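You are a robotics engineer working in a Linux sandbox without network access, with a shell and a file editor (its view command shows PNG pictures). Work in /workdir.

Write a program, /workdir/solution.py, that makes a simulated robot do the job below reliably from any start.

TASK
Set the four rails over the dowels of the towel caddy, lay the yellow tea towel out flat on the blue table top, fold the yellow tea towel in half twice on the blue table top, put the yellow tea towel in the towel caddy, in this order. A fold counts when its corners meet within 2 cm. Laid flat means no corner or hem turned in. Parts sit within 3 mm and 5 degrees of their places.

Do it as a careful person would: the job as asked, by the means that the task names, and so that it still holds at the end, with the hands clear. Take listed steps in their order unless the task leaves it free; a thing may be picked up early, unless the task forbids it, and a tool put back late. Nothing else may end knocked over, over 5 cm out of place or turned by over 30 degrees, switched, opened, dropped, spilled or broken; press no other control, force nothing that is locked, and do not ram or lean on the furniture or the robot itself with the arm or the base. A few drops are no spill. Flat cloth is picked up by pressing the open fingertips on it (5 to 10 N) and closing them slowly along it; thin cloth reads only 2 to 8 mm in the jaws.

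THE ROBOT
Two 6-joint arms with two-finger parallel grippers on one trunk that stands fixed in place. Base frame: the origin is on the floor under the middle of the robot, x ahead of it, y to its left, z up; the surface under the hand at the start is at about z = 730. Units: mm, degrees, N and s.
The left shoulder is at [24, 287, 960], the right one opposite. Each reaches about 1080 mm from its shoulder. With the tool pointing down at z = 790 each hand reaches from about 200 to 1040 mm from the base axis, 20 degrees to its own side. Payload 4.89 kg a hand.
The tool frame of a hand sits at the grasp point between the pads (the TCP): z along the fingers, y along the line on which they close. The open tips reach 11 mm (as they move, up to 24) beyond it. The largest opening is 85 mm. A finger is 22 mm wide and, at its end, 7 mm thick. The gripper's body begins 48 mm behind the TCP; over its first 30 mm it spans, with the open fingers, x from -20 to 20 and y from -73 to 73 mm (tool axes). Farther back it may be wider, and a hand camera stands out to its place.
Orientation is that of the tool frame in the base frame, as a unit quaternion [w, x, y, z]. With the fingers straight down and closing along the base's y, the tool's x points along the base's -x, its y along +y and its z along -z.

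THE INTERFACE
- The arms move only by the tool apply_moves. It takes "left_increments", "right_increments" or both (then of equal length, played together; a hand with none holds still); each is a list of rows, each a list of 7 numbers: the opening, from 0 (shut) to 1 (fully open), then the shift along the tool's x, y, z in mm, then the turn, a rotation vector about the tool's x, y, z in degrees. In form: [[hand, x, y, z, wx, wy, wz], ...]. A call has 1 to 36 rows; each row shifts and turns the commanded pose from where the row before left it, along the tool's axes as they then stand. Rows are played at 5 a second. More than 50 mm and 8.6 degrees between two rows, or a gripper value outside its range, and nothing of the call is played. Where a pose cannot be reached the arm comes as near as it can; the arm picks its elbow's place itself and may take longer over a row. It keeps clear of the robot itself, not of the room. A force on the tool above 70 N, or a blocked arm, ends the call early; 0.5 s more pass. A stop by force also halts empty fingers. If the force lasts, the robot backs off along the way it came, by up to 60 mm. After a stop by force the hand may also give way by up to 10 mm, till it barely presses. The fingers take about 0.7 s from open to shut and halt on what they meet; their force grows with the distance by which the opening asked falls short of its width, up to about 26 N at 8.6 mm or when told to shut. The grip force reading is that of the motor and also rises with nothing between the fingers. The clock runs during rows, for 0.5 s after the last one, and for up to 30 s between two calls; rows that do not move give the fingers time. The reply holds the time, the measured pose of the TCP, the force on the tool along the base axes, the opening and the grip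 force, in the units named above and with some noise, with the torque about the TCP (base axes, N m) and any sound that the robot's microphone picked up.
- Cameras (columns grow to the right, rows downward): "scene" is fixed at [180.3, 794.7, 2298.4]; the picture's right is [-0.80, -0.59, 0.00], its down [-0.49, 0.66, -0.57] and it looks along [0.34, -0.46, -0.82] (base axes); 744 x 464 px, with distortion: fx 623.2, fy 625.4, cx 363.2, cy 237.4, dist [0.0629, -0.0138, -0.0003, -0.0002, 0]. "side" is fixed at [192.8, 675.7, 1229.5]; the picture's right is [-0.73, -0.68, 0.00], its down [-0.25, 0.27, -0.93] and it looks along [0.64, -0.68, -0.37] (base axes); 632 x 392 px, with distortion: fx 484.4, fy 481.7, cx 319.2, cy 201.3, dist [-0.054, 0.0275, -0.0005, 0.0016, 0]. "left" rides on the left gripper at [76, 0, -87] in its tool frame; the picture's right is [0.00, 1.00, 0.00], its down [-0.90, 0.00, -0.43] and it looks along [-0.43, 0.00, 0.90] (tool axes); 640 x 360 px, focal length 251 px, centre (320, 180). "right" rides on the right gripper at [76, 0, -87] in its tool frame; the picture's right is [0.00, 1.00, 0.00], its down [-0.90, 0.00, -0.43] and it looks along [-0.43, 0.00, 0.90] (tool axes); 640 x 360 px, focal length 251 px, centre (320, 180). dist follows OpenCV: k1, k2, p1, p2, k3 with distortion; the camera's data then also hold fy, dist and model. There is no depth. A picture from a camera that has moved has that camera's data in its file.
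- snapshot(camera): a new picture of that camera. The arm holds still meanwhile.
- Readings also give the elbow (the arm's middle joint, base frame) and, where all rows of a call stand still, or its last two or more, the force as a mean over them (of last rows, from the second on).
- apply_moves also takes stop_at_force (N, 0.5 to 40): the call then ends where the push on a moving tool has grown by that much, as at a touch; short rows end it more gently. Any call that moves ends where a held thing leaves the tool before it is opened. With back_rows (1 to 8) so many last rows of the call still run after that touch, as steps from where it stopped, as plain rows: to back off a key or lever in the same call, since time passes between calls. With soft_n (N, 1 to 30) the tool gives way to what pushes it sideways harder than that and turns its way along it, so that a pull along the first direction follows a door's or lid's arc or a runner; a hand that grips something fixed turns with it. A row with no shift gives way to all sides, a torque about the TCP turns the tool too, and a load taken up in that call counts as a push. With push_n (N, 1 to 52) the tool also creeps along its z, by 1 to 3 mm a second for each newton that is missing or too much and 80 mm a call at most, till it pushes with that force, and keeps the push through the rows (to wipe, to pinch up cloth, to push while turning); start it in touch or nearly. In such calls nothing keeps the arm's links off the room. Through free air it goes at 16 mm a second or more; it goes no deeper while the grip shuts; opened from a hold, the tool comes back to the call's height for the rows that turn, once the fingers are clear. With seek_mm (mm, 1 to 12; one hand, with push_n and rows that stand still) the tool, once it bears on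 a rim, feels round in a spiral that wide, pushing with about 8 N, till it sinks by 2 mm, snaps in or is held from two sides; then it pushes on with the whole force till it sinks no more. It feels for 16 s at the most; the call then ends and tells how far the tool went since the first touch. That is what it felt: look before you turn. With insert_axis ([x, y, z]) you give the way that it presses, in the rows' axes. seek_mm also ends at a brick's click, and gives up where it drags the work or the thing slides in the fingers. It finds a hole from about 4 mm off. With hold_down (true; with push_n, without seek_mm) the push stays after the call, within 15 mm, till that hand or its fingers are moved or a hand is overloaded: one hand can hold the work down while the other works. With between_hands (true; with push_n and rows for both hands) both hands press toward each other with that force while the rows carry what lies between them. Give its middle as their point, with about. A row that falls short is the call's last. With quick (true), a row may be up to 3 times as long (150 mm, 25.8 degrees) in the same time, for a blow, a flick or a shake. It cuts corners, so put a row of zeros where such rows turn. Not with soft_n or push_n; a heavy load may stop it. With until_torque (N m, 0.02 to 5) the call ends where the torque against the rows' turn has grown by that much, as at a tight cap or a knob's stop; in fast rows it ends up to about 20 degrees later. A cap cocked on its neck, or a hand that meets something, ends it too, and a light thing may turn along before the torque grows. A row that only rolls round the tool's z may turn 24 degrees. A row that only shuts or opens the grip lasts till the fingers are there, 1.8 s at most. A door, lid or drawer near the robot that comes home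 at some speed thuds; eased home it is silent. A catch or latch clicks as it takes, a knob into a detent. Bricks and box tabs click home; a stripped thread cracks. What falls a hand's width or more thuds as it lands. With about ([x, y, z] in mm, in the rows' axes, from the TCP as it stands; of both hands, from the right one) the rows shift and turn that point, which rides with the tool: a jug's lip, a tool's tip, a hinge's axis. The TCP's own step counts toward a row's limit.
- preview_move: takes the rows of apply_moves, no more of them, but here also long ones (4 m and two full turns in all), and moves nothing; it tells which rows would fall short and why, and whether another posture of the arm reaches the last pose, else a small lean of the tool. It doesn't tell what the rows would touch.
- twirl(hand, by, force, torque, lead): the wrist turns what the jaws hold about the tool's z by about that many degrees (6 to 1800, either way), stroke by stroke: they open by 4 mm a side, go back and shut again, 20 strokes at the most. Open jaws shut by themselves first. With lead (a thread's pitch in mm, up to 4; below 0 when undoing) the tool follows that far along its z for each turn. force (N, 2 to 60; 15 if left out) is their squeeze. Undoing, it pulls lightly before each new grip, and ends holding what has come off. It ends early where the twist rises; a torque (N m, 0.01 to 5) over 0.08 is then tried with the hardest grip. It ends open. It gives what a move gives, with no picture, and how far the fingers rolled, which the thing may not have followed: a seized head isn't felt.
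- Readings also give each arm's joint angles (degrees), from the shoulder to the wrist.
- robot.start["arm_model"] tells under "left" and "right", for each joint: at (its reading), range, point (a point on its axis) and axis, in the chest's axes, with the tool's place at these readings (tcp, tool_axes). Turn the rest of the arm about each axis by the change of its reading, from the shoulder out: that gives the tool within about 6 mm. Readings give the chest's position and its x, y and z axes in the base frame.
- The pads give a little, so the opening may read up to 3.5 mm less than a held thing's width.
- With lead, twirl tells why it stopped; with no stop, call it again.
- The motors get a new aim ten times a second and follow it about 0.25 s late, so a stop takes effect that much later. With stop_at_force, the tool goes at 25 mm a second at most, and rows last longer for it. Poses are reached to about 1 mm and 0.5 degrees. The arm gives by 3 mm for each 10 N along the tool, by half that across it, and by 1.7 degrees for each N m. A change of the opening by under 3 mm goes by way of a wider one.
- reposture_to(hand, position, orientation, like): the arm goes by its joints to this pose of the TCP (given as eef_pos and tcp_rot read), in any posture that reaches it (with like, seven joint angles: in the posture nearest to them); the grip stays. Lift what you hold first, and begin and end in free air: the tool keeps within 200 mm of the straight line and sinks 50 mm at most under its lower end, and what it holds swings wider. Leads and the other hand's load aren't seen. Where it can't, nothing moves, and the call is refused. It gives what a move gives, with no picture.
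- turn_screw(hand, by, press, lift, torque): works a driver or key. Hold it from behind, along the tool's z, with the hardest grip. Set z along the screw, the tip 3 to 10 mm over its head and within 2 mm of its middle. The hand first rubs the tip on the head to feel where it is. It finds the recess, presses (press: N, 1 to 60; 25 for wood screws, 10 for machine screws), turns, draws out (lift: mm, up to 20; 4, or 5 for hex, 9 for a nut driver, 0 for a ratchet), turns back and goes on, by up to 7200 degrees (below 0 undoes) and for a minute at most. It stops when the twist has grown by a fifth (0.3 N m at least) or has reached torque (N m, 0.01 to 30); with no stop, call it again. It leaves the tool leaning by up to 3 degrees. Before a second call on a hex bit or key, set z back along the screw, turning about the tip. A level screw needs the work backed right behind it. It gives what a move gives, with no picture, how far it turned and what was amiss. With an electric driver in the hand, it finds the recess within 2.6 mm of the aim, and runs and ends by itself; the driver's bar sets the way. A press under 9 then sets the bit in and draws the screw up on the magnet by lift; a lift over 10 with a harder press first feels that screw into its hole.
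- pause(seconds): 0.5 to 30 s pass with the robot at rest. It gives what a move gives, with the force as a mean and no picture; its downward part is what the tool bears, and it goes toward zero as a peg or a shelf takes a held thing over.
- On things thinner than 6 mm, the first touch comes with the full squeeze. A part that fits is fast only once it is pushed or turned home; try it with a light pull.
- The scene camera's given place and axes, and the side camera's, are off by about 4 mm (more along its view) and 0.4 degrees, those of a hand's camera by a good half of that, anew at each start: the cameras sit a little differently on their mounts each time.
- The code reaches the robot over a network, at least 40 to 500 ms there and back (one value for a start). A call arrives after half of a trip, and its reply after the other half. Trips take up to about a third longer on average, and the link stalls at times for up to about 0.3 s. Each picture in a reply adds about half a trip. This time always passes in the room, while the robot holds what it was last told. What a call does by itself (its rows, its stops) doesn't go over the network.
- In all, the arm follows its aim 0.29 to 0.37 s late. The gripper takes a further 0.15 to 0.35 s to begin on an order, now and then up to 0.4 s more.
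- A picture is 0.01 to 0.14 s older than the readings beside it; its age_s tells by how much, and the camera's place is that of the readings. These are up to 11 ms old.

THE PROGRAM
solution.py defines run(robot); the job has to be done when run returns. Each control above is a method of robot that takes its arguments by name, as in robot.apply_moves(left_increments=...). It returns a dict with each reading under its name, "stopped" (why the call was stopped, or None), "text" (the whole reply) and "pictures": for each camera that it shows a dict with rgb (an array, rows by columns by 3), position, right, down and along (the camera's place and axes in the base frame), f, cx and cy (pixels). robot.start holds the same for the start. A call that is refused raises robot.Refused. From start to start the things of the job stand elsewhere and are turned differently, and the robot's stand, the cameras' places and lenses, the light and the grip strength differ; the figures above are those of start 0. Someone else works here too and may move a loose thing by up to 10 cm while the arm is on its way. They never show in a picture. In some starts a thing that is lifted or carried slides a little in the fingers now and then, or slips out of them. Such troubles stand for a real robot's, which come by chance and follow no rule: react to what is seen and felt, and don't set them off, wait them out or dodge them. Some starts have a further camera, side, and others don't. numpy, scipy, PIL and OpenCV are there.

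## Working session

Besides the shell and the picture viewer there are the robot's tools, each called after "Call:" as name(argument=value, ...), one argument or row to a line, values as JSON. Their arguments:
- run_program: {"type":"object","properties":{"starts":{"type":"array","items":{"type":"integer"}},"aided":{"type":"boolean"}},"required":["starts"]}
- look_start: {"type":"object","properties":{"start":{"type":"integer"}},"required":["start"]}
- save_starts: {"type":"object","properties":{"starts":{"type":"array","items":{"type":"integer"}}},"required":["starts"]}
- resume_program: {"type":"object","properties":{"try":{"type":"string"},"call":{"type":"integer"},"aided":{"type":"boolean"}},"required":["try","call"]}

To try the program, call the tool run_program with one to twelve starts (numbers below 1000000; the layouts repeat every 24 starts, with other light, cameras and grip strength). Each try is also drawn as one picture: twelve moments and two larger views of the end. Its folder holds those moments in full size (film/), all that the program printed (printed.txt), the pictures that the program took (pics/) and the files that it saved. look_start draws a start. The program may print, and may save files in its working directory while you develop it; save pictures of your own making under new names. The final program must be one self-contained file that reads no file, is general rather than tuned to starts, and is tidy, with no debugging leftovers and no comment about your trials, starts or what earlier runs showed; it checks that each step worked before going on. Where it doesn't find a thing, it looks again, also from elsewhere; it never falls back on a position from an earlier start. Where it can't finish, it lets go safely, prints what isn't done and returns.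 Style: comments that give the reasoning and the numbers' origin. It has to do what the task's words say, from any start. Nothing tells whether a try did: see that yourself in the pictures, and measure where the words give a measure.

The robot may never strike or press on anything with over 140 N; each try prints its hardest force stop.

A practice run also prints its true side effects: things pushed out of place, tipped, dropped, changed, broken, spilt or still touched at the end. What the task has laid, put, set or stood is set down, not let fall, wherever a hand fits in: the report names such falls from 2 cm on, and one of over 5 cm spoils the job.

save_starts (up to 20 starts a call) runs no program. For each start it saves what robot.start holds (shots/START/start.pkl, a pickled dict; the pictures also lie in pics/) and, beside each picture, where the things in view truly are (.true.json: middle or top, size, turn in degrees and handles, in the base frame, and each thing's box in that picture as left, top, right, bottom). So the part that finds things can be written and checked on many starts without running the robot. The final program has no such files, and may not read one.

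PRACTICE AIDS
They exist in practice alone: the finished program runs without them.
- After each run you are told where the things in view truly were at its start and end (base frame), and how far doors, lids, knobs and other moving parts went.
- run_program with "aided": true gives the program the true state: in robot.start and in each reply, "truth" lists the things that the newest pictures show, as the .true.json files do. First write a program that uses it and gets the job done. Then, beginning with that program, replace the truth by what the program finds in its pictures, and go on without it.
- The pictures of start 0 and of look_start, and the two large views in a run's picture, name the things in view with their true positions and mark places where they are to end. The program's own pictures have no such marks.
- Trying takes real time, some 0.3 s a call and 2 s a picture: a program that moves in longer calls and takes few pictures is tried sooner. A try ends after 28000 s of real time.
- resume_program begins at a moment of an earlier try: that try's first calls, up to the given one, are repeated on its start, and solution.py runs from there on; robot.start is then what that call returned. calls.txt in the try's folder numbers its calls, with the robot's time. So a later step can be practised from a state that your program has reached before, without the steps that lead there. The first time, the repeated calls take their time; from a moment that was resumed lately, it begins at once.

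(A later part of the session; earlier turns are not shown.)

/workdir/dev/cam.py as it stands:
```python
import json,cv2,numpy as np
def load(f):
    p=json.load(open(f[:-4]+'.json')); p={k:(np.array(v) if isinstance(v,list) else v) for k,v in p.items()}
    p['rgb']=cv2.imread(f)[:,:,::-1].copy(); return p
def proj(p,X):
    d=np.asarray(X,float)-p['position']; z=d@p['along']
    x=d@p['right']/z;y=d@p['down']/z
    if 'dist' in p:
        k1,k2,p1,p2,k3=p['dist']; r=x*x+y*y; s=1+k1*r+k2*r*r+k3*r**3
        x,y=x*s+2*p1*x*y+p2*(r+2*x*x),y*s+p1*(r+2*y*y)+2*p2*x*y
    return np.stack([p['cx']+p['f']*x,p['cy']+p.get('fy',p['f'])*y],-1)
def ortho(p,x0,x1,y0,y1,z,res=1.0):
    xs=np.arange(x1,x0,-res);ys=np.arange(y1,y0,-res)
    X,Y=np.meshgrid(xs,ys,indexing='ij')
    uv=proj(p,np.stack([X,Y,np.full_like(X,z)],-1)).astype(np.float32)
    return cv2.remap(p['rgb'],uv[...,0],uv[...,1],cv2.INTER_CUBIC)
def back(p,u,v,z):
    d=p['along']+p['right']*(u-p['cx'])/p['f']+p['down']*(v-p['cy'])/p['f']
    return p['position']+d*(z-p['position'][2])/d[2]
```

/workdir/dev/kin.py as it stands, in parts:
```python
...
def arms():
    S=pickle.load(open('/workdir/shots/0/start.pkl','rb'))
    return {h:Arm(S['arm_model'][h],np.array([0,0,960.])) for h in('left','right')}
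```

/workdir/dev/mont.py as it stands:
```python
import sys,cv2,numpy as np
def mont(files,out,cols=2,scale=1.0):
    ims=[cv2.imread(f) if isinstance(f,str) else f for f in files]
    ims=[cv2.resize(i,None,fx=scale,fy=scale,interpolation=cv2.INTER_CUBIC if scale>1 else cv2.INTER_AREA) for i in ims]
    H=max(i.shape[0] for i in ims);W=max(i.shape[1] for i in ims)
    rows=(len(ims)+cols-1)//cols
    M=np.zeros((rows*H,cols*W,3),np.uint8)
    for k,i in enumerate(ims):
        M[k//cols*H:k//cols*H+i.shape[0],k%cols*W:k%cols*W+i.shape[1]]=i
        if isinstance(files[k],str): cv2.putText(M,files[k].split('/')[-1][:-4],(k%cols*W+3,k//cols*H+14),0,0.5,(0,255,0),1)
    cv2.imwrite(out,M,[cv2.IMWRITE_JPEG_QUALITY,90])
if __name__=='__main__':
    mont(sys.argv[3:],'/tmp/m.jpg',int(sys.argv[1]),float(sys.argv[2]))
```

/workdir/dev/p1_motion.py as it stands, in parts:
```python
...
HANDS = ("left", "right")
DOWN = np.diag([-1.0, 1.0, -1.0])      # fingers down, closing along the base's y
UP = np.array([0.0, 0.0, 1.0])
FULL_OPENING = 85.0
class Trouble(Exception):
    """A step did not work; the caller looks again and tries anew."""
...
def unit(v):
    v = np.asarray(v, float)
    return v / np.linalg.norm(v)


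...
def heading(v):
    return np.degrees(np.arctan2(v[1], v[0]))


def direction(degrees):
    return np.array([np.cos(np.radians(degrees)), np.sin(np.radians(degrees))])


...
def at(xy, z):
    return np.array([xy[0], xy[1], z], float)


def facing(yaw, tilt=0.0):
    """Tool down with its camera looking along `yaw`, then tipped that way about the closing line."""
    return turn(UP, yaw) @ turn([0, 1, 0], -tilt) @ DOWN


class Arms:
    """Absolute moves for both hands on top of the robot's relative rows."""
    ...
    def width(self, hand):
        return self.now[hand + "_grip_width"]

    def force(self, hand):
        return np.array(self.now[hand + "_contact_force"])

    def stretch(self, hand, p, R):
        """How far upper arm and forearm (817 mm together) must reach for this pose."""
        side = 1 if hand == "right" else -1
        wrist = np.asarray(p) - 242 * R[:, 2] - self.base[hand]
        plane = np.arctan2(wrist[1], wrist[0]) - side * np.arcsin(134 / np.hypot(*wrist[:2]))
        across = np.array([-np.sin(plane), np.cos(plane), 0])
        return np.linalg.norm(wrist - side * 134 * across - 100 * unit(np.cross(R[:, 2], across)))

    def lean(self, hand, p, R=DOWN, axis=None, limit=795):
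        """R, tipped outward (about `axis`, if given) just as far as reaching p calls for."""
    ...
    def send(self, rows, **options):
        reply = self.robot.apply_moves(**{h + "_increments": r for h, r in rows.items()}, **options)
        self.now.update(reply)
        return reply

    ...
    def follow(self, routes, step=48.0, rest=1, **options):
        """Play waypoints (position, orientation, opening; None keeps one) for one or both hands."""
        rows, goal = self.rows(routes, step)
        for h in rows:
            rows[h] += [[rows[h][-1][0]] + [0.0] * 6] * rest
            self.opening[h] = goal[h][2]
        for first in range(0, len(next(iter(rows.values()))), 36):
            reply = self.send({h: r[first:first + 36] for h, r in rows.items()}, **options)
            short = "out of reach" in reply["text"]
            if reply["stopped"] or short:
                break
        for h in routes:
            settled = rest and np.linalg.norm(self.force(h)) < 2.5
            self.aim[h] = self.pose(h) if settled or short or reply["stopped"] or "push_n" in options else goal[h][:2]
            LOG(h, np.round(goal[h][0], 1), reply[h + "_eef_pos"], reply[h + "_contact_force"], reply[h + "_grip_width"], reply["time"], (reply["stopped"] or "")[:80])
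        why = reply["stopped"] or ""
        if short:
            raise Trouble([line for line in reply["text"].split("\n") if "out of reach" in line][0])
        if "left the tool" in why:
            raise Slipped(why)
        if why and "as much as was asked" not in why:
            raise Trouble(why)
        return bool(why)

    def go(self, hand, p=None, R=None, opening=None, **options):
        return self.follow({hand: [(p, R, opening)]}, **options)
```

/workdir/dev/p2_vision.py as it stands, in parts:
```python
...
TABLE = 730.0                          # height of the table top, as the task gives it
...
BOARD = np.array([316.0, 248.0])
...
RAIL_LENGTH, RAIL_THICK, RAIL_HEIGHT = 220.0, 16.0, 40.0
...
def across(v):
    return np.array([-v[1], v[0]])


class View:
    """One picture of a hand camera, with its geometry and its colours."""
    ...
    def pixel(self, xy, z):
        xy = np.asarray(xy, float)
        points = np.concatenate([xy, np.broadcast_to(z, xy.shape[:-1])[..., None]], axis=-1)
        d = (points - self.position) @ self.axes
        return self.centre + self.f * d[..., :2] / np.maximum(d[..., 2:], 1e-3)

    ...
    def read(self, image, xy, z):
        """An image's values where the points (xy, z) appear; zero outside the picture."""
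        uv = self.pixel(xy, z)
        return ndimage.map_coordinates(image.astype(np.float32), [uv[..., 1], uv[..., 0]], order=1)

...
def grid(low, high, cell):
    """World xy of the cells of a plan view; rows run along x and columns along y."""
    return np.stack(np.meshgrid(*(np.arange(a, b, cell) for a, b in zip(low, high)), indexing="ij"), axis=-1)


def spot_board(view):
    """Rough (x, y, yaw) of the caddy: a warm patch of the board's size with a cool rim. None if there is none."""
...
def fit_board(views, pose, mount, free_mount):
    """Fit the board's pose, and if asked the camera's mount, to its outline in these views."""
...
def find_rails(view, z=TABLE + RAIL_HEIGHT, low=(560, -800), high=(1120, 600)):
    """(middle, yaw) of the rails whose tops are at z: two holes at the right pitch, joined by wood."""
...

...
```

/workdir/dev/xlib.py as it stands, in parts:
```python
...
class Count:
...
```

```bash
cd /workdir && python3 - <<'E'
s=open('dev/p2_vision.py').read()
s=s.replace('FITINFO=[]\n','''

def held_hole(view, expected, along, z):
    """Middle of a held rail's hole near `expected`, by its rim: what shows through it may be dark or light."""
    centres = expected + grid([-16, -2], [16.1, 2.1], 0.25) @ np.array([along, across(along)])
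    spokes = direction(np.arange(0, 360, 15)).T
    inner, outer = (np.stack([view.read(image, centres[:, :, None] + radius * spokes, z)
                              for image in (view.light, view.light + view.redness)]) for radius in (3.9, 5.1))
    score = np.minimum(np.abs(outer - inner).max(0), 0.4).mean(-1)
    HH[:]=[score.max()]
    best = score > score.max() - 0.02
    return centres[best].mean(0) if score.max() > 0.12 else None
FITINFO=[]; HH=[]
''')
open('dev/p2_vision.py','w').write(s)
E
cat > /tmp/t3.py <<'E'
import sys,json,glob,time,warnings; sys.path.insert(0,'dev'); warnings.simplefilter('ignore')
from cam import load
from mont import mont
exec(open('dev/p1_motion.py').read()); exec(open('dev/p2_vision.py').read())
np.set_printoptions(precision=2,suppress=True,linewidth=170)
ims=[]
for s in (1,4,7,11,14,17,20,22):
    fs=sorted(glob.glob(f'runs/014_start{s}/pics/*.png'))[4:]
    sv=View(load(fs[1])); tc=sv.table_colour
    p,m=fit_board([View(load(f),table_colour=tc) for f in fs[1:8]],spot_board(sv),np.zeros(6),True)
    o=[]
    for k in (10,11,13,14):
        pic=load(fs[k]); A=np.array([pic['right'],pic['down'],pic['along']]).T
        R=A@np.linalg.inv(np.array([[0,1,0],[-.903,0,-.429],[-.429,0,.903]]).T); tcp=pic['position']-R@[76,0,-87]
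        al=unit(-R[:2,0]); v=View(pic,m,tc,0); z=770 if k in(10,13) else tcp[2]-z0
        z0=tcp[2]-z
        h=held_hole(v,tcp[:2]-70*al,al,z)
        o.append('None' if h is None else '(%.2f %.2f s%.2f)'%((h-tcp[:2])@al+70,(h-tcp[:2])@across(al),HH[0]))
        if h is not None:
            im=cv2.resize(pic['rgb'][:,:,::-1],None,fx=2,fy=2)
            for u in v.pixel(h+4.5*direction(np.arange(0,360,30)).T,z): cv2.circle(im,tuple(np.round(u*2+.5).astype(int)),1,(0,255,0),-1)
            c=(v.pixel(h,z)*2).astype(int); ims.append(im[c[1]-70:c[1]+70,c[0]-90:c[0]+90])
    print(s,*o)
mont(ims,'/tmp/m.jpg',8,1)
E
python3 /tmp/t3.py
```

```text
1 (1.88 0.25 s0.40) (1.96 0.14 s0.38) (1.55 0.45 s0.39) (1.58 0.45 s0.39)
4 (0.37 0.37 s0.34) (0.37 0.37 s0.30) (-0.87 0.20 s0.38) (-0.84 0.23 s0.37)
7 (0.53 0.53 s0.39) (0.57 0.50 s0.37) (1.08 0.72 s0.39) (1.09 0.64 s0.38)
11 (-0.96 0.46 s0.40) (-1.10 0.35 s0.40) (0.19 0.76 s0.38) (0.19 0.70 s0.38)
14 (3.06 0.85 s0.36) (3.22 0.92 s0.35) (2.70 0.80 s0.38) (2.85 0.85 s0.38)
17 (-0.15 0.58 s0.39) (-0.18 0.55 s0.39) (1.38 0.68 s0.40) (1.35 0.65 s0.40)
20 (-0.33 0.53 s0.39) (-0.35 0.53 s0.39) (0.37 0.47 s0.40) (0.37 0.32 s0.40)
22 (0.31 0.35 s0.40) (0.04 0.54 s0.35) (0.93 1.00 s0.38) (1.03 0.97 s0.38)
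```

View /tmp/m.jpg

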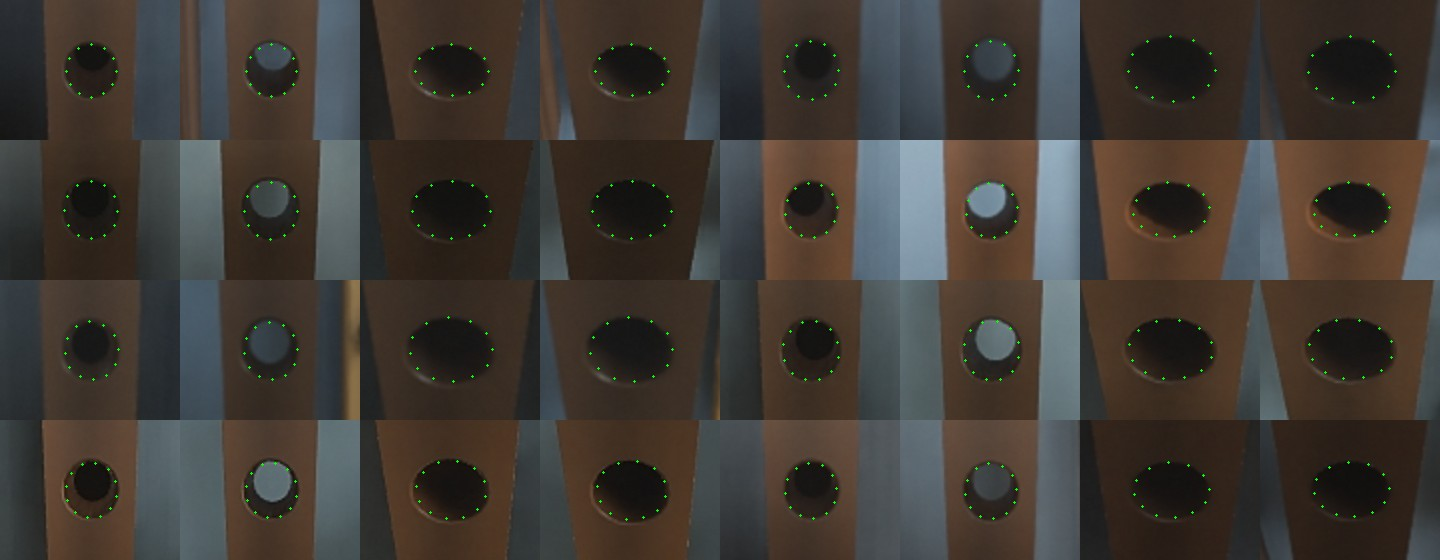

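```bash
cd /workdir && cat > dev/p3_rails.py <<'E'


# ---------------------------------------------------------------- looking around

class Station:
    """The arms together with what has been learnt about their cameras and about the caddy."""

    def __init__(self, robot):
        self.robot = robot
        self.arms = Arms(robot)
        self.mount = {h: np.zeros(6) for h in HANDS}
        self.table_colour = {h: None for h in HANDS}
        self.caddy = None

    def view(self, hand):
        reply = self.robot.snapshot(camera=hand)
        self.arms.now.update(reply)
        view = View(reply["pictures"][hand], self.mount[hand], self.table_colour[hand], self.arms.width(hand))
        self.table_colour[hand] = view.table_colour
        return view

    def look(self, hand, xy, height, yaw=0.0):
        """A view from `height` over the table, with xy in the middle of the part that the fingers leave free."""
        # The camera sits 76 behind and 87 above the TCP; that middle is 0.17 heights ahead of it.
        p = at(xy + direction(yaw) * (76 - 0.17 * height), TABLE + height - 87)
        self.arms.go(hand, p, self.arms.lean(hand, p, facing(yaw)), FULL_OPENING, rest=2)
        return self.view(hand)

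    def park(self, hand):
        side = 1 if hand == "left" else -1
        p = self.arms.aim[hand][0]
        self.arms.follow({hand: [(at(p, max(p[2], 960)),), ([560, 430 * side, 1060], DOWN)]})

    def find_caddy(self):
        """Look over the table until the caddy is found, and fit its outline."""
        guesses = [] if self.caddy is None else [(self.caddy[:2], 420)]
        for xy, height in guesses + [((800, -200), 500), ((800, 0), 560), ((840, -400), 560)]:
            view = self.look("right", np.array(xy), height)
            rough = spot_board(view)
            pose = None if rough is None else fit_board([view], rough, self.mount["right"], False)[0]
            if pose is not None:
                self.caddy = pose
                return view
        raise Trouble("the towel caddy is not to be seen")

    def calibrate(self, hand, looks):
        """Correct a camera's mount: the board must come out the same from every side and height."""
        views = [self.look(hand, self.caddy[:2] + offset, height, yaw) for offset, height, yaw in looks]
        pose, mount = fit_board(views, self.caddy, self.mount[hand], True)
        if pose is None:
            raise Trouble("the caddy's outline is unclear")
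        self.caddy, self.mount[hand] = pose, mount
        print("CAL", hand, pose.round(2), mount.round(2), np.round(FITINFO, 2))


# ---------------------------------------------------------------- the rails

GRIP_DEPTH = 4.0                       # TCP below a rail's top: the pads then cover 28 of its 40 mm
RAIL_OPENING = 28.0                    # leaves 6 mm a side and still fits between rails 16 mm apart
CARRY_HEIGHT = TABLE + 110             # TCP height at which a held rail clears the set ones by 20 mm


def slot(caddy, side):
    """Middle and yaw of the rail's place on a side of the board (0 far, 1 left, 2 near, 3 right)."""
    middle = caddy[:2] + direction(caddy[2] + 90 * side) * (BOARD[side % 2] - RAIL_THICK) / 2
    return middle, caddy[2] + (90 if side % 2 == 0 else 0)
E
cat > dev/ex13.py <<'E'
def run(robot):
    st=Station(Count(robot)); a=st.arms; H='right'
    st.park('left'); st.find_caddy()
    st.calibrate(H,[((0,0),430,0),((0,0),330,-90),((-70,0),230,0),((0,0),330,90),((0,0),380,160)])
    for n,side in enumerate((0,1,2,3)):
        v=st.look(H,st.caddy[:2]+[0,-260],450)
        st.caddy=fit_board([v],st.caddy,st.mount[H],False)[0]; print('caddy',st.caddy.round(2),np.round(FITINFO,2))
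        c,yaw,_=[r for r in find_rails(v) if r[0][1]<st.caddy[1]-135 and r[0][0]<950][0]
        v=st.look(H,c,300,yaw)
        c,yaw,_=min(find_rails(v),key=lambda r:np.linalg.norm(r[0]-c))
        m,syaw=slot(st.caddy,side)
        tilt=next((t for t in range(0,36,5) if a.stretch(H,at(m,778),facing(syaw,t))<=800),35)
        R=facing(yaw,tilt)
        a.follow({H:[(at(c,830),R,28),(at(c,800),)]})
        a.go(H,at(c,766),step=8,stop_at_force=6); a.go(H,opening=0); z0=a.pose(H)[0][2]
        a.follow({H:[(at(c,CARRY_HEIGHT),),(at(m,CARRY_HEIGHT),facing(syaw,tilt)),(at(m,z0+26+8),)]},rest=2)
        v=st.view(H); p,R=a.pose(H); al=unit(-R[:2,0])
        h=held_hole(v,p[:2]-70*al,al,p[2]+770-z0); off=h+70*al-p[:2]
        err=[0,1,2,3][n]*across(al)*(1 if st.caddy[1]<-100 else 0)+[0,1,2,3][n]*al*(0 if st.caddy[1]<-100 else 1)
        print('side',side,'tilt',tilt,'w',a.width(H),'off',(off@al).round(2),(off@across(al)).round(2),'poseerr',(p[:2]-m).round(2),round(heading(al)-syaw,2),'err',err.round(1))
        g=m-al*(off@al)+err
        a.go(H,at(g,z0+26+4),facing(syaw,tilt),rest=2); 
        a.go(H,at(g,z0+8),step=3,stop_at_force=4,rest=0); print('  contact',(a.pose(H)[0]-at(g,z0+12)).round(1),a.force(H),a.now['right_torque'])
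        ax=[float(x) for x in a.pose(H)[1].T@-UP]
        if a.pose(H)[0][2]>z0+16:
            r=a.send({H:[[0]*7]*3},push_n=15,seek_mm=4,insert_axis=ax)
        else:
            r=a.send({H:[[0]*7]*5},push_n=20,insert_axis=ax)
        print('  push',(a.pose(H)[0]-at(g,z0+12)).round(1),a.force(H),r['stopped'],[l for l in r['text'].split('\n') if 'ound' in l or 'seek' in l or 'felt' in l])
        a.aim[H]=a.pose(H)
        a.go(H,opening=28); a.go(H,at(a.aim[H][0],850))
    v=st.look(H,st.caddy[:2],420)
    print([(c.round(1).tolist(),round(y,1)) for c,y,s in find_rails(v,782)])
E
cat > dev/mk.sh <<'E'
cd /workdir; cat dev/p1_motion.py dev/p2_vision.py dev/p3_rails.py $(ls dev/p4*.py dev/p5*.py 2>/dev/null) dev/xlib.py "$@" > solution.py; python3 -m py_compile solution.py
E
sh dev/mk.sh dev/ex13.py
```

```text
(no output)
```

Call:
run_program(
  starts=[0,1,11,14],
)

```text
start 0: the program ran to its end; ended at 195 s after 71 calls; force stops 0; side effects: none; picture: runs/015_start0/film.png
truly, at the start (base frame, mm): caddy rail middle [716.0, -274.0, 750.0], turned -1.0 degrees; caddy rail middle [779.0, -322.0, 750.0], turned -6.0 degrees; caddy rail middle [769.0, -376.0, 750.0], turned -2.0 degrees; caddy rail middle [830.0, -499.0, 750.0], turned -11.0 degrees; yellow tea towel middle [858.0, 268.0, 754.0], its own corners [[905.0, 352.0, 733.0], [953.0, 243.0, 733.0], [889.0, 237.0, 793.0], [831.0, 342.0, 754.0]], 21% lying open; blue table top top [860.0, 10.0, 730.0], turned -90.0 degrees; towel caddy top [785.0, -125.0, 742.0], turned -90.0 degrees; towel caddy middle [785.0, -125.0, 743.0], turned -90.0 degrees
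truly, at the end (base frame, mm): caddy rail middle [768.0, 22.0, 738.0], turned -1.0 degrees; caddy rail middle [769.0, -212.0, 750.0], turned 1.0 degrees; caddy rail middle [619.0, -126.0, 750.0], turned 90.0 degrees; caddy rail middle [935.0, -124.0, 762.0], turned 90.0 degrees; yellow tea towel middle [858.0, 268.0, 754.0], its own corners [[905.0, 352.0, 733.0], [953.0, 243.0, 733.0], [889.0, 237.0, 793.0], [831.0, 342.0, 754.0]], 21% lying open; blue table top top [860.0, 10.0, 730.0], turned -90.0 degrees; towel caddy top [785.0, -125.0, 742.0], turned -90.0 degrees; towel caddy middle [785.0, -125.0, 743.0], turned -90.0 degrees; caddy leaflet middle [1049.0, -196.0, 870.0], turned -89.0 degrees
CAL right [ 7.8569e+02 -1.2426e+02  1.4000e-01] [ 1.15  2.74 -3.36  0.06  0.31 -0.18] [ 4.52e+02  1.00e+00  1.10e-01 -2.20e-01]
caddy [ 7.8489e+02 -1.2382e+02  9.0000e-02] [66.    1.    0.1  -0.19]
side 0 tilt 15 w 16.2 off -0.45 -0.35 poseerr [ 1.01 -0.72] -0.41 err [0. 0.]
  contact [-0.6  0.7 14. ] [ 0.9 -0.3 -1.1] [0.03, 0.02, -0.04]
  push [-0.3  0.2 -2.2] [-2.2 -0.4  6.8] None []
caddy [ 7.6900e+02 -1.2469e+02  4.9000e-01] [61.    0.98  0.12 -0.2 ]
side 1 tilt 0 w 15.9 off -1.62 0.38 poseerr [-0.2  -0.61] -0.03 err [-0.  1.]
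  contact [ 0.1  1.1 18.2] [0.1 0.1 1.3] [0.0, 0.12, -0.02]
  push [-0.5  1.7 16.9] [-0.4 -1.3  6.7] None []
caddy [ 7.6913e+02 -1.2394e+02  4.4000e-01] [58.    0.97  0.17 -0.12]
side 2 tilt 0 w 16.1 off -1.3 -0.9 poseerr [-1.03 -1.6 ] -0.04 err [-2. -0.]
  contact [ 1.7  0.3 -5. ] [-1.1  0.6 -0.1] [-0.01, 0.04, -0.12]
  push [  1.7   0.4 -12.6] [-5.2 -1.6 17.3] None []
caddy [ 7.6993e+02 -1.2433e+02  5.0000e-01] [62.    0.99  0.12 -0.12]
side 3 tilt 0 w 16.1 off -0.07 -0.7 poseerr [-0.14  0.02] -0.5 err [0. 3.]
  contact [ 0.2  0.5 14.2] [ 0.2 -0.2  0.7] [0.01, -0.01, -0.02]
  push [-0.8  1.4 12.8] [-3.6 -1.2  9.1] None []
[([936.1, -123.3], np.float64(-89.2)), ([907.1, -155.6], np.float64(54.0)), ([1003.1, -176.7], np.float64(-79.2)), ([897.5, -58.9], np.float64(-34.2))]

start 1: the program crashed; ended at 156 s after 63 calls; force stops 0; side effects: tc rail1 on the floor; picture: runs/015_start1/film.png
truly, at the start (base frame, mm): caddy rail middle [797.0, -193.0, 750.0], turned 0.0 degrees; caddy rail middle [757.0, -230.0, 750.0], turned -2.0 degrees; caddy rail middle [775.0, -413.0, 750.0], turned -39.0 degrees; caddy rail middle [794.0, -295.0, 750.0], turned -1.0 degrees; yellow tea towel middle [823.0, 409.0, 753.0], its own corners [[873.0, 494.0, 731.0], [917.0, 377.0, 732.0], [849.0, 350.0, 805.0], [769.0, 504.0, 731.0]], 23% lying open; blue table top top [860.0, 110.0, 730.0], turned -90.0 degrees; towel caddy top [785.0, -25.0, 742.0], turned -90.0 degrees; towel caddy middle [785.0, -25.0, 743.0], turned -90.0 degrees
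truly, at the end (base frame, mm): caddy rail middle [776.0, 92.0, 776.0], turned 1.0 degrees; caddy rail middle [553.0, -56.0, 8.0], turned 40.0 degrees; caddy rail middle [935.0, -18.0, 776.0], turned 90.0 degrees; caddy rail middle [795.0, -301.0, 750.0], turned -3.0 degrees; yellow tea towel middle [823.0, 409.0, 753.0], its own corners [[873.0, 494.0, 731.0], [917.0, 377.0, 732.0], [849.0, 350.0, 805.0], [769.0, 504.0, 731.0]], 23% lying open; blue table top top [860.0, 110.0, 730.0], turned -90.0 degrees; towel caddy top [785.0, -25.0, 742.0], turned -90.0 degrees; towel caddy middle [785.0, -25.0, 743.0], turned -90.0 degrees; caddy leaflet middle [1044.0, -80.0, 870.0], turned -90.0 degrees
CAL right [ 7.8485e+02 -2.4780e+01  7.0000e-02] [ 0.35 -0.16 -4.89  0.16  0.08 -0.31] [ 4.6e+02  1.0e+00  1.5e-01 -1.9e-01]
caddy [ 7.8453e+02 -2.4450e+01  6.0000e-02] [66.    1.    0.12 -0.15]
side 0 tilt 35 w 15.9 off -6.38 -0.0 poseerr [-0.73 -0.21] -0.0 err [-0.  0.]
  contact [ 0.6 -0.2 17.2] [0.5 0.2 0.9] [-0.04, 0.02, -0.04]
  push [ 0.4  0.  15.7] [-1.4 -2.   7.2] None []
caddy [ 7.7671e+02 -2.4700e+01  7.0000e-02] [45.    0.98  0.13 -0.18]
side 1 tilt 0 w 16.0 off 0.9 0.3 poseerr [0.73 0.2 ] -0.07 err [1. 0.]
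  contact [-1.  -1.3 13.9] [-0.5 -0.1  0.9] [0.0, -0.06, 0.0]
  push [-1.1  0.2 12.7] [-1.5 -0.3  7.7] None []
caddy [ 7.7801e+02 -2.5280e+01  1.6000e-01] [20.    0.83  0.24 -0.58]
side 2 tilt 0 w 16.1 off -1.28 -0.78 poseerr [1.09 0.09] -0.08 err [-0.  2.]
  contact [-0.9 -0.5 14.2] [ 0.2 -0.1  0.5] [0.09, 0.0, 0.02]
  push [-5.7 -0.5 -0.7] [ 0.2 -0.3  0.5] stopped in row 3 (right hand): it sank and bears again, or is held from two sides; the commanded pose is now the measured one []
caddy [ 7.8358e+02 -2.5370e+01  1.8000e-01] [110.     0.9    0.26  -0.43]
Traceback (most recent call last):
  File "solution.py", line 480, in run
    a.follow({H:[(at(c,CARRY_HEIGHT),),(at(m,CARRY_HEIGHT),facing(syaw,tilt)),(at(m,z0+26+8),)]},rest=2)
    ~~~~~~~~^^^^^^^^^^^^^^^^^^^^^^^^^^^^^^^^^^^^^^^^^^^^^^^^^^^^^^^^^^^^^^^^^^^^^^^^^^^^^^^^^^^^^^^^^^^^
  File "solution.py", line 133, in follow
    raise Slipped(why)
<run_path>.Slipped: stopped in row 8 (right hand): the held thing left the tool; the commanded pose is now the measured one

start 11: the program crashed; ended at 135 s after 57 calls; force stops 0; side effects: none; picture: runs/015_start11/film.png
truly, at the start (base frame, mm): caddy rail middle [723.0, -421.0, 750.0], turned -7.0 degrees; caddy rail middle [873.0, -634.0, 750.0], turned 171.0 degrees; caddy rail middle [803.0, -486.0, 750.0], turned -1.0 degrees; caddy rail middle [881.0, -564.0, 750.0], turned 8.0 degrees; yellow tea towel middle [815.0, 99.0, 753.0], its own corners [[890.0, 170.0, 731.0], [897.0, 36.0, 732.0], [846.0, 59.0, 768.0], [785.0, 203.0, 731.0]], 25% lying open; blue table top top [860.0, -90.0, 730.0], turned -90.0 degrees; towel caddy top [785.0, -225.0, 742.0], turned -90.0 degrees; tea towel middle [350.0, -968.0, 915.0], its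 own corners [[192.0, -843.0, 913.0], [193.0, -848.0, 915.0], [200.0, -847.0, 916.0], [205.0, -847.0, 918.0]], 26% lying open
truly, at the end (base frame, mm): caddy rail middle [935.0, -225.0, 762.0], turned 90.0 degrees; caddy rail middle [873.0, -634.0, 750.0], turned 171.0 degrees; caddy rail middle [765.0, -107.0, 776.0], turned 0.0 degrees; caddy rail middle [615.0, -229.0, 750.0], turned 89.0 degrees; yellow tea towel middle [815.0, 99.0, 753.0], its own corners [[890.0, 170.0, 731.0], [897.0, 36.0, 732.0], [846.0, 59.0, 768.0], [785.0, 203.0, 731.0]], 25% lying open; blue table top top [860.0, -90.0, 730.0], turned -90.0 degrees; towel caddy top [785.0, -224.0, 742.0], turned -90.0 degrees; caddy leaflet middle [1050.0, -267.0, 870.0], turned -89.0 degrees; towel caddy middle [785.0, -224.0, 743.0], turned -90.0 degrees
CAL right [ 7.8448e+02 -2.2453e+02  3.2000e-01] [-2.97 -1.18 -3.88  0.04  0.37 -0.15] [ 4.6e+02  1.0e+00  1.2e-01 -1.3e-01]
caddy [ 7.8261e+02 -2.2371e+02  3.2000e-01] [65.    0.99  0.12  0.  ]
side 0 tilt 0 w 15.9 off 0.38 0.31 poseerr [1.89 0.36] -0.16 err [-0.  0.]
  contact [-0.2 -0.2 14.1] [0.1 0.  0.3] [0.06, 0.0, 0.02]
  push [ 2.1 -0.5 -0.5] [0.9 1.  1.4] stopped in row 3 (right hand): it sank and bears again, or is held from two sides; the commanded pose is now the measured one []
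caddy [ 7.6733e+02 -2.2353e+02  5.0000e-01] [ 6.2e+01  9.8e-01  1.6e-01 -2.0e-02]
side 1 tilt 0 w 16.0 off 1.36 -0.43 poseerr [-0.22 -0.66] 0.08 err [-0.  1.]
  contact [ 0.   0.3 14. ] [0.3 0.7 0.7] [0.0, 0.07, -0.04]
  push [-1.2 -0.2 13.1] [ 1.8 -1.   6.6] None []
caddy [ 7.7132e+02 -2.2668e+02  4.6000e-01] [62.    0.86  0.1  -1.54]
side 2 tilt 0 w 15.9 off 0.12 0.25 poseerr [0.98 1.8 ] -0.14 err [-2. -0.]
  contact [ 0.4 -0.3  0.1] [ 0.7 -0.7 -0.6] [0.06, 0.01, 0.0]
  push [ 0.3 -0.3  0. ] [-4.1 -0.5 18.5] None []
caddy [ 7.7125e+02 -2.2645e+02  4.7000e-01] [62.    0.87  0.11 -1.53]
Traceback (most recent call last):
  File "solution.py", line 472, in run
    c,yaw,_=[r for r in find_rails(v) if r[0][1]<st.caddy[1]-135 and r[0][0]<950][0]
            ~~~~~~~~~~~~~~~~~~~~~~~~~~~~~~~~~~~~~~~~~~~~~~~~~~~~~~~~~~~~~~~~~~~~~^^^
IndexError: list index out of range

start 14: the program crashed; ended at 128 s after 63 calls; force stops 0; side effects: none; picture: runs/015_start14/film.png
truly, at the start (base frame, mm): caddy rail middle [783.0, -230.0, 750.0], turned -3.0 degrees; caddy rail middle [821.0, -294.0, 750.0], turned 0.0 degrees; caddy rail middle [733.0, -340.0, 750.0], turned 2.0 degrees; caddy rail middle [899.0, -432.0, 750.0], turned 0.0 degrees; yellow tea towel middle [842.0, 313.0, 755.0], its own corners [[890.0, 410.0, 731.0], [937.0, 268.0, 734.0], [863.0, 299.0, 782.0], [744.0, 413.0, 731.0]], 22% lying open; blue table top top [860.0, 60.0, 730.0], turned -90.0 degrees; towel caddy top [785.0, -75.0, 742.0], turned -90.0 degrees; towel caddy middle [785.0, -75.0, 743.0], turned -90.0 degrees
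truly, at the end (base frame, mm): caddy rail middle [592.0, -72.0, 738.0], turned 94.0 degrees; caddy rail middle [772.0, 41.0, 776.0], turned -1.0 degrees; caddy rail middle [936.0, -76.0, 762.0], turned 90.0 degrees; caddy rail middle [902.0, -344.0, 738.0], turned -4.0 degrees; yellow tea towel middle [842.0, 313.0, 755.0], its own corners [[890.0, 410.0, 731.0], [937.0, 268.0, 734.0], [863.0, 299.0, 782.0], [744.0, 413.0, 731.0]], 22% lying open; blue table top top [860.0, 60.0, 730.0], turned -90.0 degrees; towel caddy top [785.0, -75.0, 742.0], turned -90.0 degrees; towel caddy middle [785.0, -75.0, 743.0], turned -90.0 degrees; caddy leaflet middle [1049.0, -117.0, 870.0], turned -89.0 degrees
CAL right [ 7.8435e+02 -7.5630e+01 -3.7000e-01] [ 1.59  4.92  2.58  0.04 -0.03  0.43] [ 4.43e+02  1.00e+00  1.20e-01 -9.00e-02]
caddy [ 7.8573e+02 -7.5590e+01 -4.6000e-01] [65.    0.99  0.11 -0.28]
side 0 tilt 25 w 15.9 off 1.35 1.15 poseerr [ 0.08 -0.9 ] -0.04 err [0. 0.]
  contact [-0.3  1.5  0.3] [-0.9  0.8  0.1] [0.05, 0.0, 0.03]
  push [-0.2  1.5  0.2] [-5.5 -1.1 19.9] None []
caddy [ 7.7064e+02 -7.5560e+01 -5.5000e-01] [52.    0.98  0.14 -0.28]
side 1 tilt 0 w 15.9 off -1.0 -0.13 poseerr [1.85 1.47] -0.14 err [ 1. -0.]
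  contact [-0.  -0.7 14.1] [-0.5  0.2  0.8] [-0.01, 0.11, 0.02]
  push [-1.1  0.9 12.9] [-1.  -1.1  7.3] None []
caddy [ 7.7239e+02 -7.6630e+01 -5.4000e-01] [60.    0.9   0.18 -0.81]
side 2 tilt 0 w 16.2 off 1.43 0.27 poseerr [0.11 0.3 ] -0.43 err [0. 2.]
  contact [0.8 1.2 0. ] [-0.3  0.2  0.8] [-0.13, 0.01, 0.1]
  push [ 0.7  1.3 -0.1] [-6.  -3.8 18.4] None []
caddy [ 7.8458e+02 -7.7310e+01 -4.5000e-01] [67.    0.9   0.21 -0.74]
Traceback (most recent call last):
  File "solution.py", line 480, in run
    a.follow({H:[(at(c,CARRY_HEIGHT),),(at(m,CARRY_HEIGHT),facing(syaw,tilt)),(at(m,z0+26+8),)]},rest=2)
    ~~~~~~~~^^^^^^^^^^^^^^^^^^^^^^^^^^^^^^^^^^^^^^^^^^^^^^^^^^^^^^^^^^^^^^^^^^^^^^^^^^^^^^^^^^^^^^^^^^^^
  File "solution.py", line 133, in follow
    raise Slipped(why)
<run_path>.Slipped: stopped in row 8 (right hand): the held thing left the tool; the commanded pose is now the measured one
```

```bash
cd /workdir && tail -5 runs/015_start1/moves.log; tail -4 runs/015_start1/calls.txt | cut -c1-300; echo; tail -5 runs/015_start14/moves.log; tail -4 runs/015_start14/calls.txt | cut -c1-300; echo; sed -n 9,20p runs/015_start1/moves.log; python3 dev/mont.py 4 0.65 runs/015_start1/film/*1[01]*.* runs/015_start14/film/*1[01]*.* $(ls runs/015_start1/pics/*.png | sed -n 13p)  $(ls runs/015_start0/pics/*.png | sed -n 14,16p); ls runs/015_start1/film
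```

```text
right [ 818.6 -294.4  943. ] [818.5, -293.8, 941.9] [0.6, 0.3, -0.2] 85.1 146.4 
right [ 794.4 -294.3  800. ] [793.5, -295.3, 802.3] [-0.1, 0.4, -0.5] 27.6 148.9 
right [ 794.4 -294.3  766. ] [795.2, -293.1, 765.9] [0.3, -0.6, 0.5] 27.6 151.4 
right [ 795.2 -293.1  765.9] [795.2, -293.1, 766.0] [-0.1, -0.1, 0.9] 16.2 153.2 
right [ 783.9 -141.4  800. ] [784.8, -158.6, 841.8] [-1.4, 0.9, 0.6] 0.0 155.4 stopped in row 8 (right hand): the held thing left the tool; the commanded pose 
60 148.9 s apply_moves
61 151.4 s apply_moves
62 153.2 s apply_moves
63 155.4 s apply_moves

right [ 923.4 -433.7  943. ] [922.9, -434.9, 944.2] [-0.2, 0.2, -0.2] 84.8 119.6 
right [ 899.6 -431.7  800. ] [902.4, -432.6, 801.7] [-0.6, 0.3, 0.6] 27.5 121.9 
right [ 899.6 -431.7  766. ] [896.8, -430.9, 763.7] [0.1, 0.3, 0.1] 27.5 124.2 
right [ 896.8 -430.9  763.7] [896.8, -431.0, 763.8] [0.0, -0.8, 0.1] 16.0 125.8 
right [ 783.7 -193.3  797.8] [825.1, -278.9, 837.7] [-0.4, -0.1, -2.5] 0.4 127.9 stopped in row 8 (right hand): the held thing left the tool; the commanded pose 
60 121.9 s apply_moves
61 124.2 s apply_moves
62 125.8 s apply_moves
63 127.9 s apply_moves

right [ 794.1 -428.6  943. ] [792.4, -428.3, 942.5] [-0.1, 0.2, -0.2] 85.1 31.3 
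right [ 775.2 -413.   800. ] [776.8, -413.5, 799.6] [-0.3, -0.7, 0.2] 27.9 34.1 
right [ 775.2 -413.   766. ] [775.4, -411.8, 767.0] [0.2, 1.2, -0.6] 27.9 36.5 
right [ 775.4 -411.8  767. ] [775.5, -411.8, 767.2] [0.6, 0.5, -0.3] 15.9 38.3 
right [934.5 -24.3 801.2] [933.8, -24.5, 801.4] [0.2, 0.6, -0.8] 15.9 43.4 
right [934.5 -17.9 797.2] [934.1, -18.7, 798.0] [-0.5, 0.3, 0.1] 15.9 45.1 
right [934.5 -17.9 775.2] [935.1, -18.1, 796.4] [0.5, 0.2, 0.9] 15.9 46.6 stopped in row 3 (right hand): the force on the tool changed by as much as was a
right [934.9 -17.9 794.9] [934.9, -17.9, 794.9] [0.7, 0.3, 0.2] 27.9 66.5 
right [934.9 -17.9 850. ] [933.6, -15.9, 844.6] [0.1, -0.3, -1.3] 27.9 68.0 
right [ 784.  -284.5 1093. ] [783.9, -282.7, 1095.6] [-0.3, -0.2, -0.1] 84.8 71.7 
right [ 821.6 -192.5  943. ] [821.8, -191.7, 942.9] [-0.1, 0.0, 0.3] 84.8 74.5 
right [ 797.6 -193.   800. ] [799.5, -192.5, 800.2] [-0.5, 0.3, -0.1] 28.7 77.0 
00_0s.png
01_15s.png
02_22s.png
03_34s.png
04_64s.png
05_72s.png
06_84s.png
07_105s.png
08_120s.png
09_137s.png
10_146s.png
11_156s.png
```

View /tmp/m.jpg

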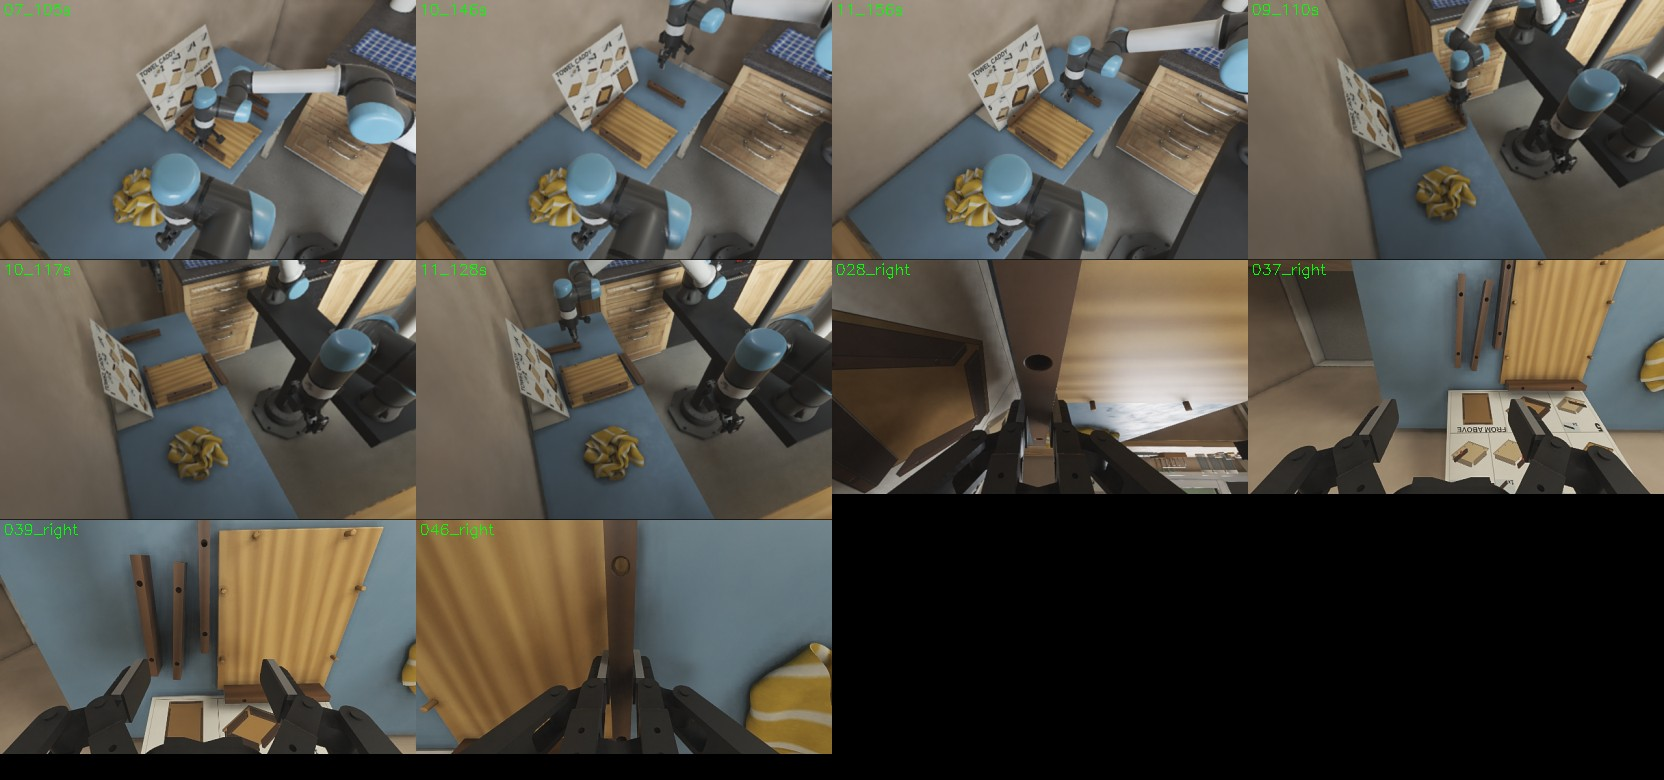

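```bash
cd /workdir && python3 - <<'E'
s=open('dev/p1_motion.py').read()
s=s.replace('''            settled = rest and np.linalg.norm(self.force(h)) < 2.5
''','''            settled = rest >= 3 and np.linalg.norm(self.force(h)) < 2.5
''')
open('dev/p1_motion.py','w').write(s)
E
cat > dev/ex14.py <<'E'
def run(robot):
    a=Arms(robot); H='right'
    np.set_printoptions(precision=2,suppress=True)
    for p,R,step in (([800,-400,900],DOWN,48),([900,-430,800],facing(20),48),([635,-125,820],facing(90),48),([930,-100,830],facing(90,20),24),([930,-100,810],facing(90,20),24),([931.5,-101,810],facing(90,20),24)):
        a.go(H,p,R,rest=0,step=step); o=[]
        for k in range(4):
            q,Q=a.pose(H); o.append(np.r_[q-p,Rotation.from_matrix(Q@R.T).as_rotvec(degrees=True)[2]]); a.now.update(robot.pause(seconds=0.5))
        print(*o)
    print(a.now['right_tcp_rot'])
E
sh dev/mk.sh dev/ex14.py
```

```text
(no output)
```

Call:
run_program(
  starts=[14],
)

```text
start 14: the program ran to its end; ended at 39 s after 30 calls; force stops 0; side effects: none; picture: runs/016_start14/film.png
truly, at the start (base frame, mm): caddy rail middle [783.0, -230.0, 750.0], turned -3.0 degrees; caddy rail middle [821.0, -294.0, 750.0], turned 0.0 degrees; caddy rail middle [733.0, -340.0, 750.0], turned 2.0 degrees; caddy rail middle [899.0, -432.0, 750.0], turned 0.0 degrees; yellow tea towel middle [842.0, 313.0, 755.0], its own corners [[890.0, 410.0, 731.0], [937.0, 268.0, 734.0], [863.0, 299.0, 782.0], [744.0, 413.0, 731.0]], 22% lying open; blue table top top [860.0, 60.0, 730.0], turned -90.0 degrees; towel caddy top [785.0, -75.0, 742.0], turned -90.0 degrees; towel caddy middle [785.0, -75.0, 743.0], turned -90.0 degrees
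truly, at the end (base frame, mm): caddy rail middle [783.0, -230.0, 750.0], turned -3.0 degrees; caddy rail middle [821.0, -294.0, 750.0], turned 0.0 degrees; caddy rail middle [733.0, -340.0, 750.0], turned 2.0 degrees; caddy rail middle [899.0, -432.0, 750.0], turned 0.0 degrees; yellow tea towel middle [842.0, 313.0, 755.0], its own corners [[890.0, 410.0, 731.0], [937.0, 268.0, 734.0], [863.0, 299.0, 782.0], [744.0, 413.0, 731.0]], 22% lying open; blue table top top [860.0, 60.0, 730.0], turned -90.0 degrees; towel caddy top [785.0, -75.0, 742.0], turned -90.0 degrees; caddy leaflet middle [1049.0, -117.0, 870.0], turned -89.0 degrees; towel caddy middle [785.0, -75.0, 743.0], turned -90.0 degrees
[-0.5 -0.6  1.8  0. ] [-0.3 -1.1  1.7  0. ] [-0.3 -1.1  1.6  0. ] [-0.3 -1.1  1.6  0. ]
[-0.4  -0.4   3.1   0.04] [-0.1  -0.5   3.   -0.08] [-0.1  -0.5   2.9  -0.08] [-0.2  -0.5   2.9  -0.08]
[-1.7   1.   -0.3  -0.16] [-1.5   0.8  -0.3   0.16] [-1.5   0.8  -0.3   0.16] [-1.5   0.8  -0.3   0.16]
[-1.5   0.9   0.7   0.28] [-1.5   0.9   0.2   0.27] [-1.6   0.8   0.    0.27] [-1.6   0.8   0.1   0.27]
[-1.    0.6   0.3   0.27] [-0.8   0.6   0.1   0.27] [-0.8   0.6   0.    0.27] [-0.8   0.6   0.    0.27]
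[-0.7   0.    0.2   0.27] [-0.8   0.1   0.    0.27] [-0.8   0.1   0.    0.27] [-0.8   0.1   0.    0.27]
[-0.122, 0.698, -0.695, -0.124]
```

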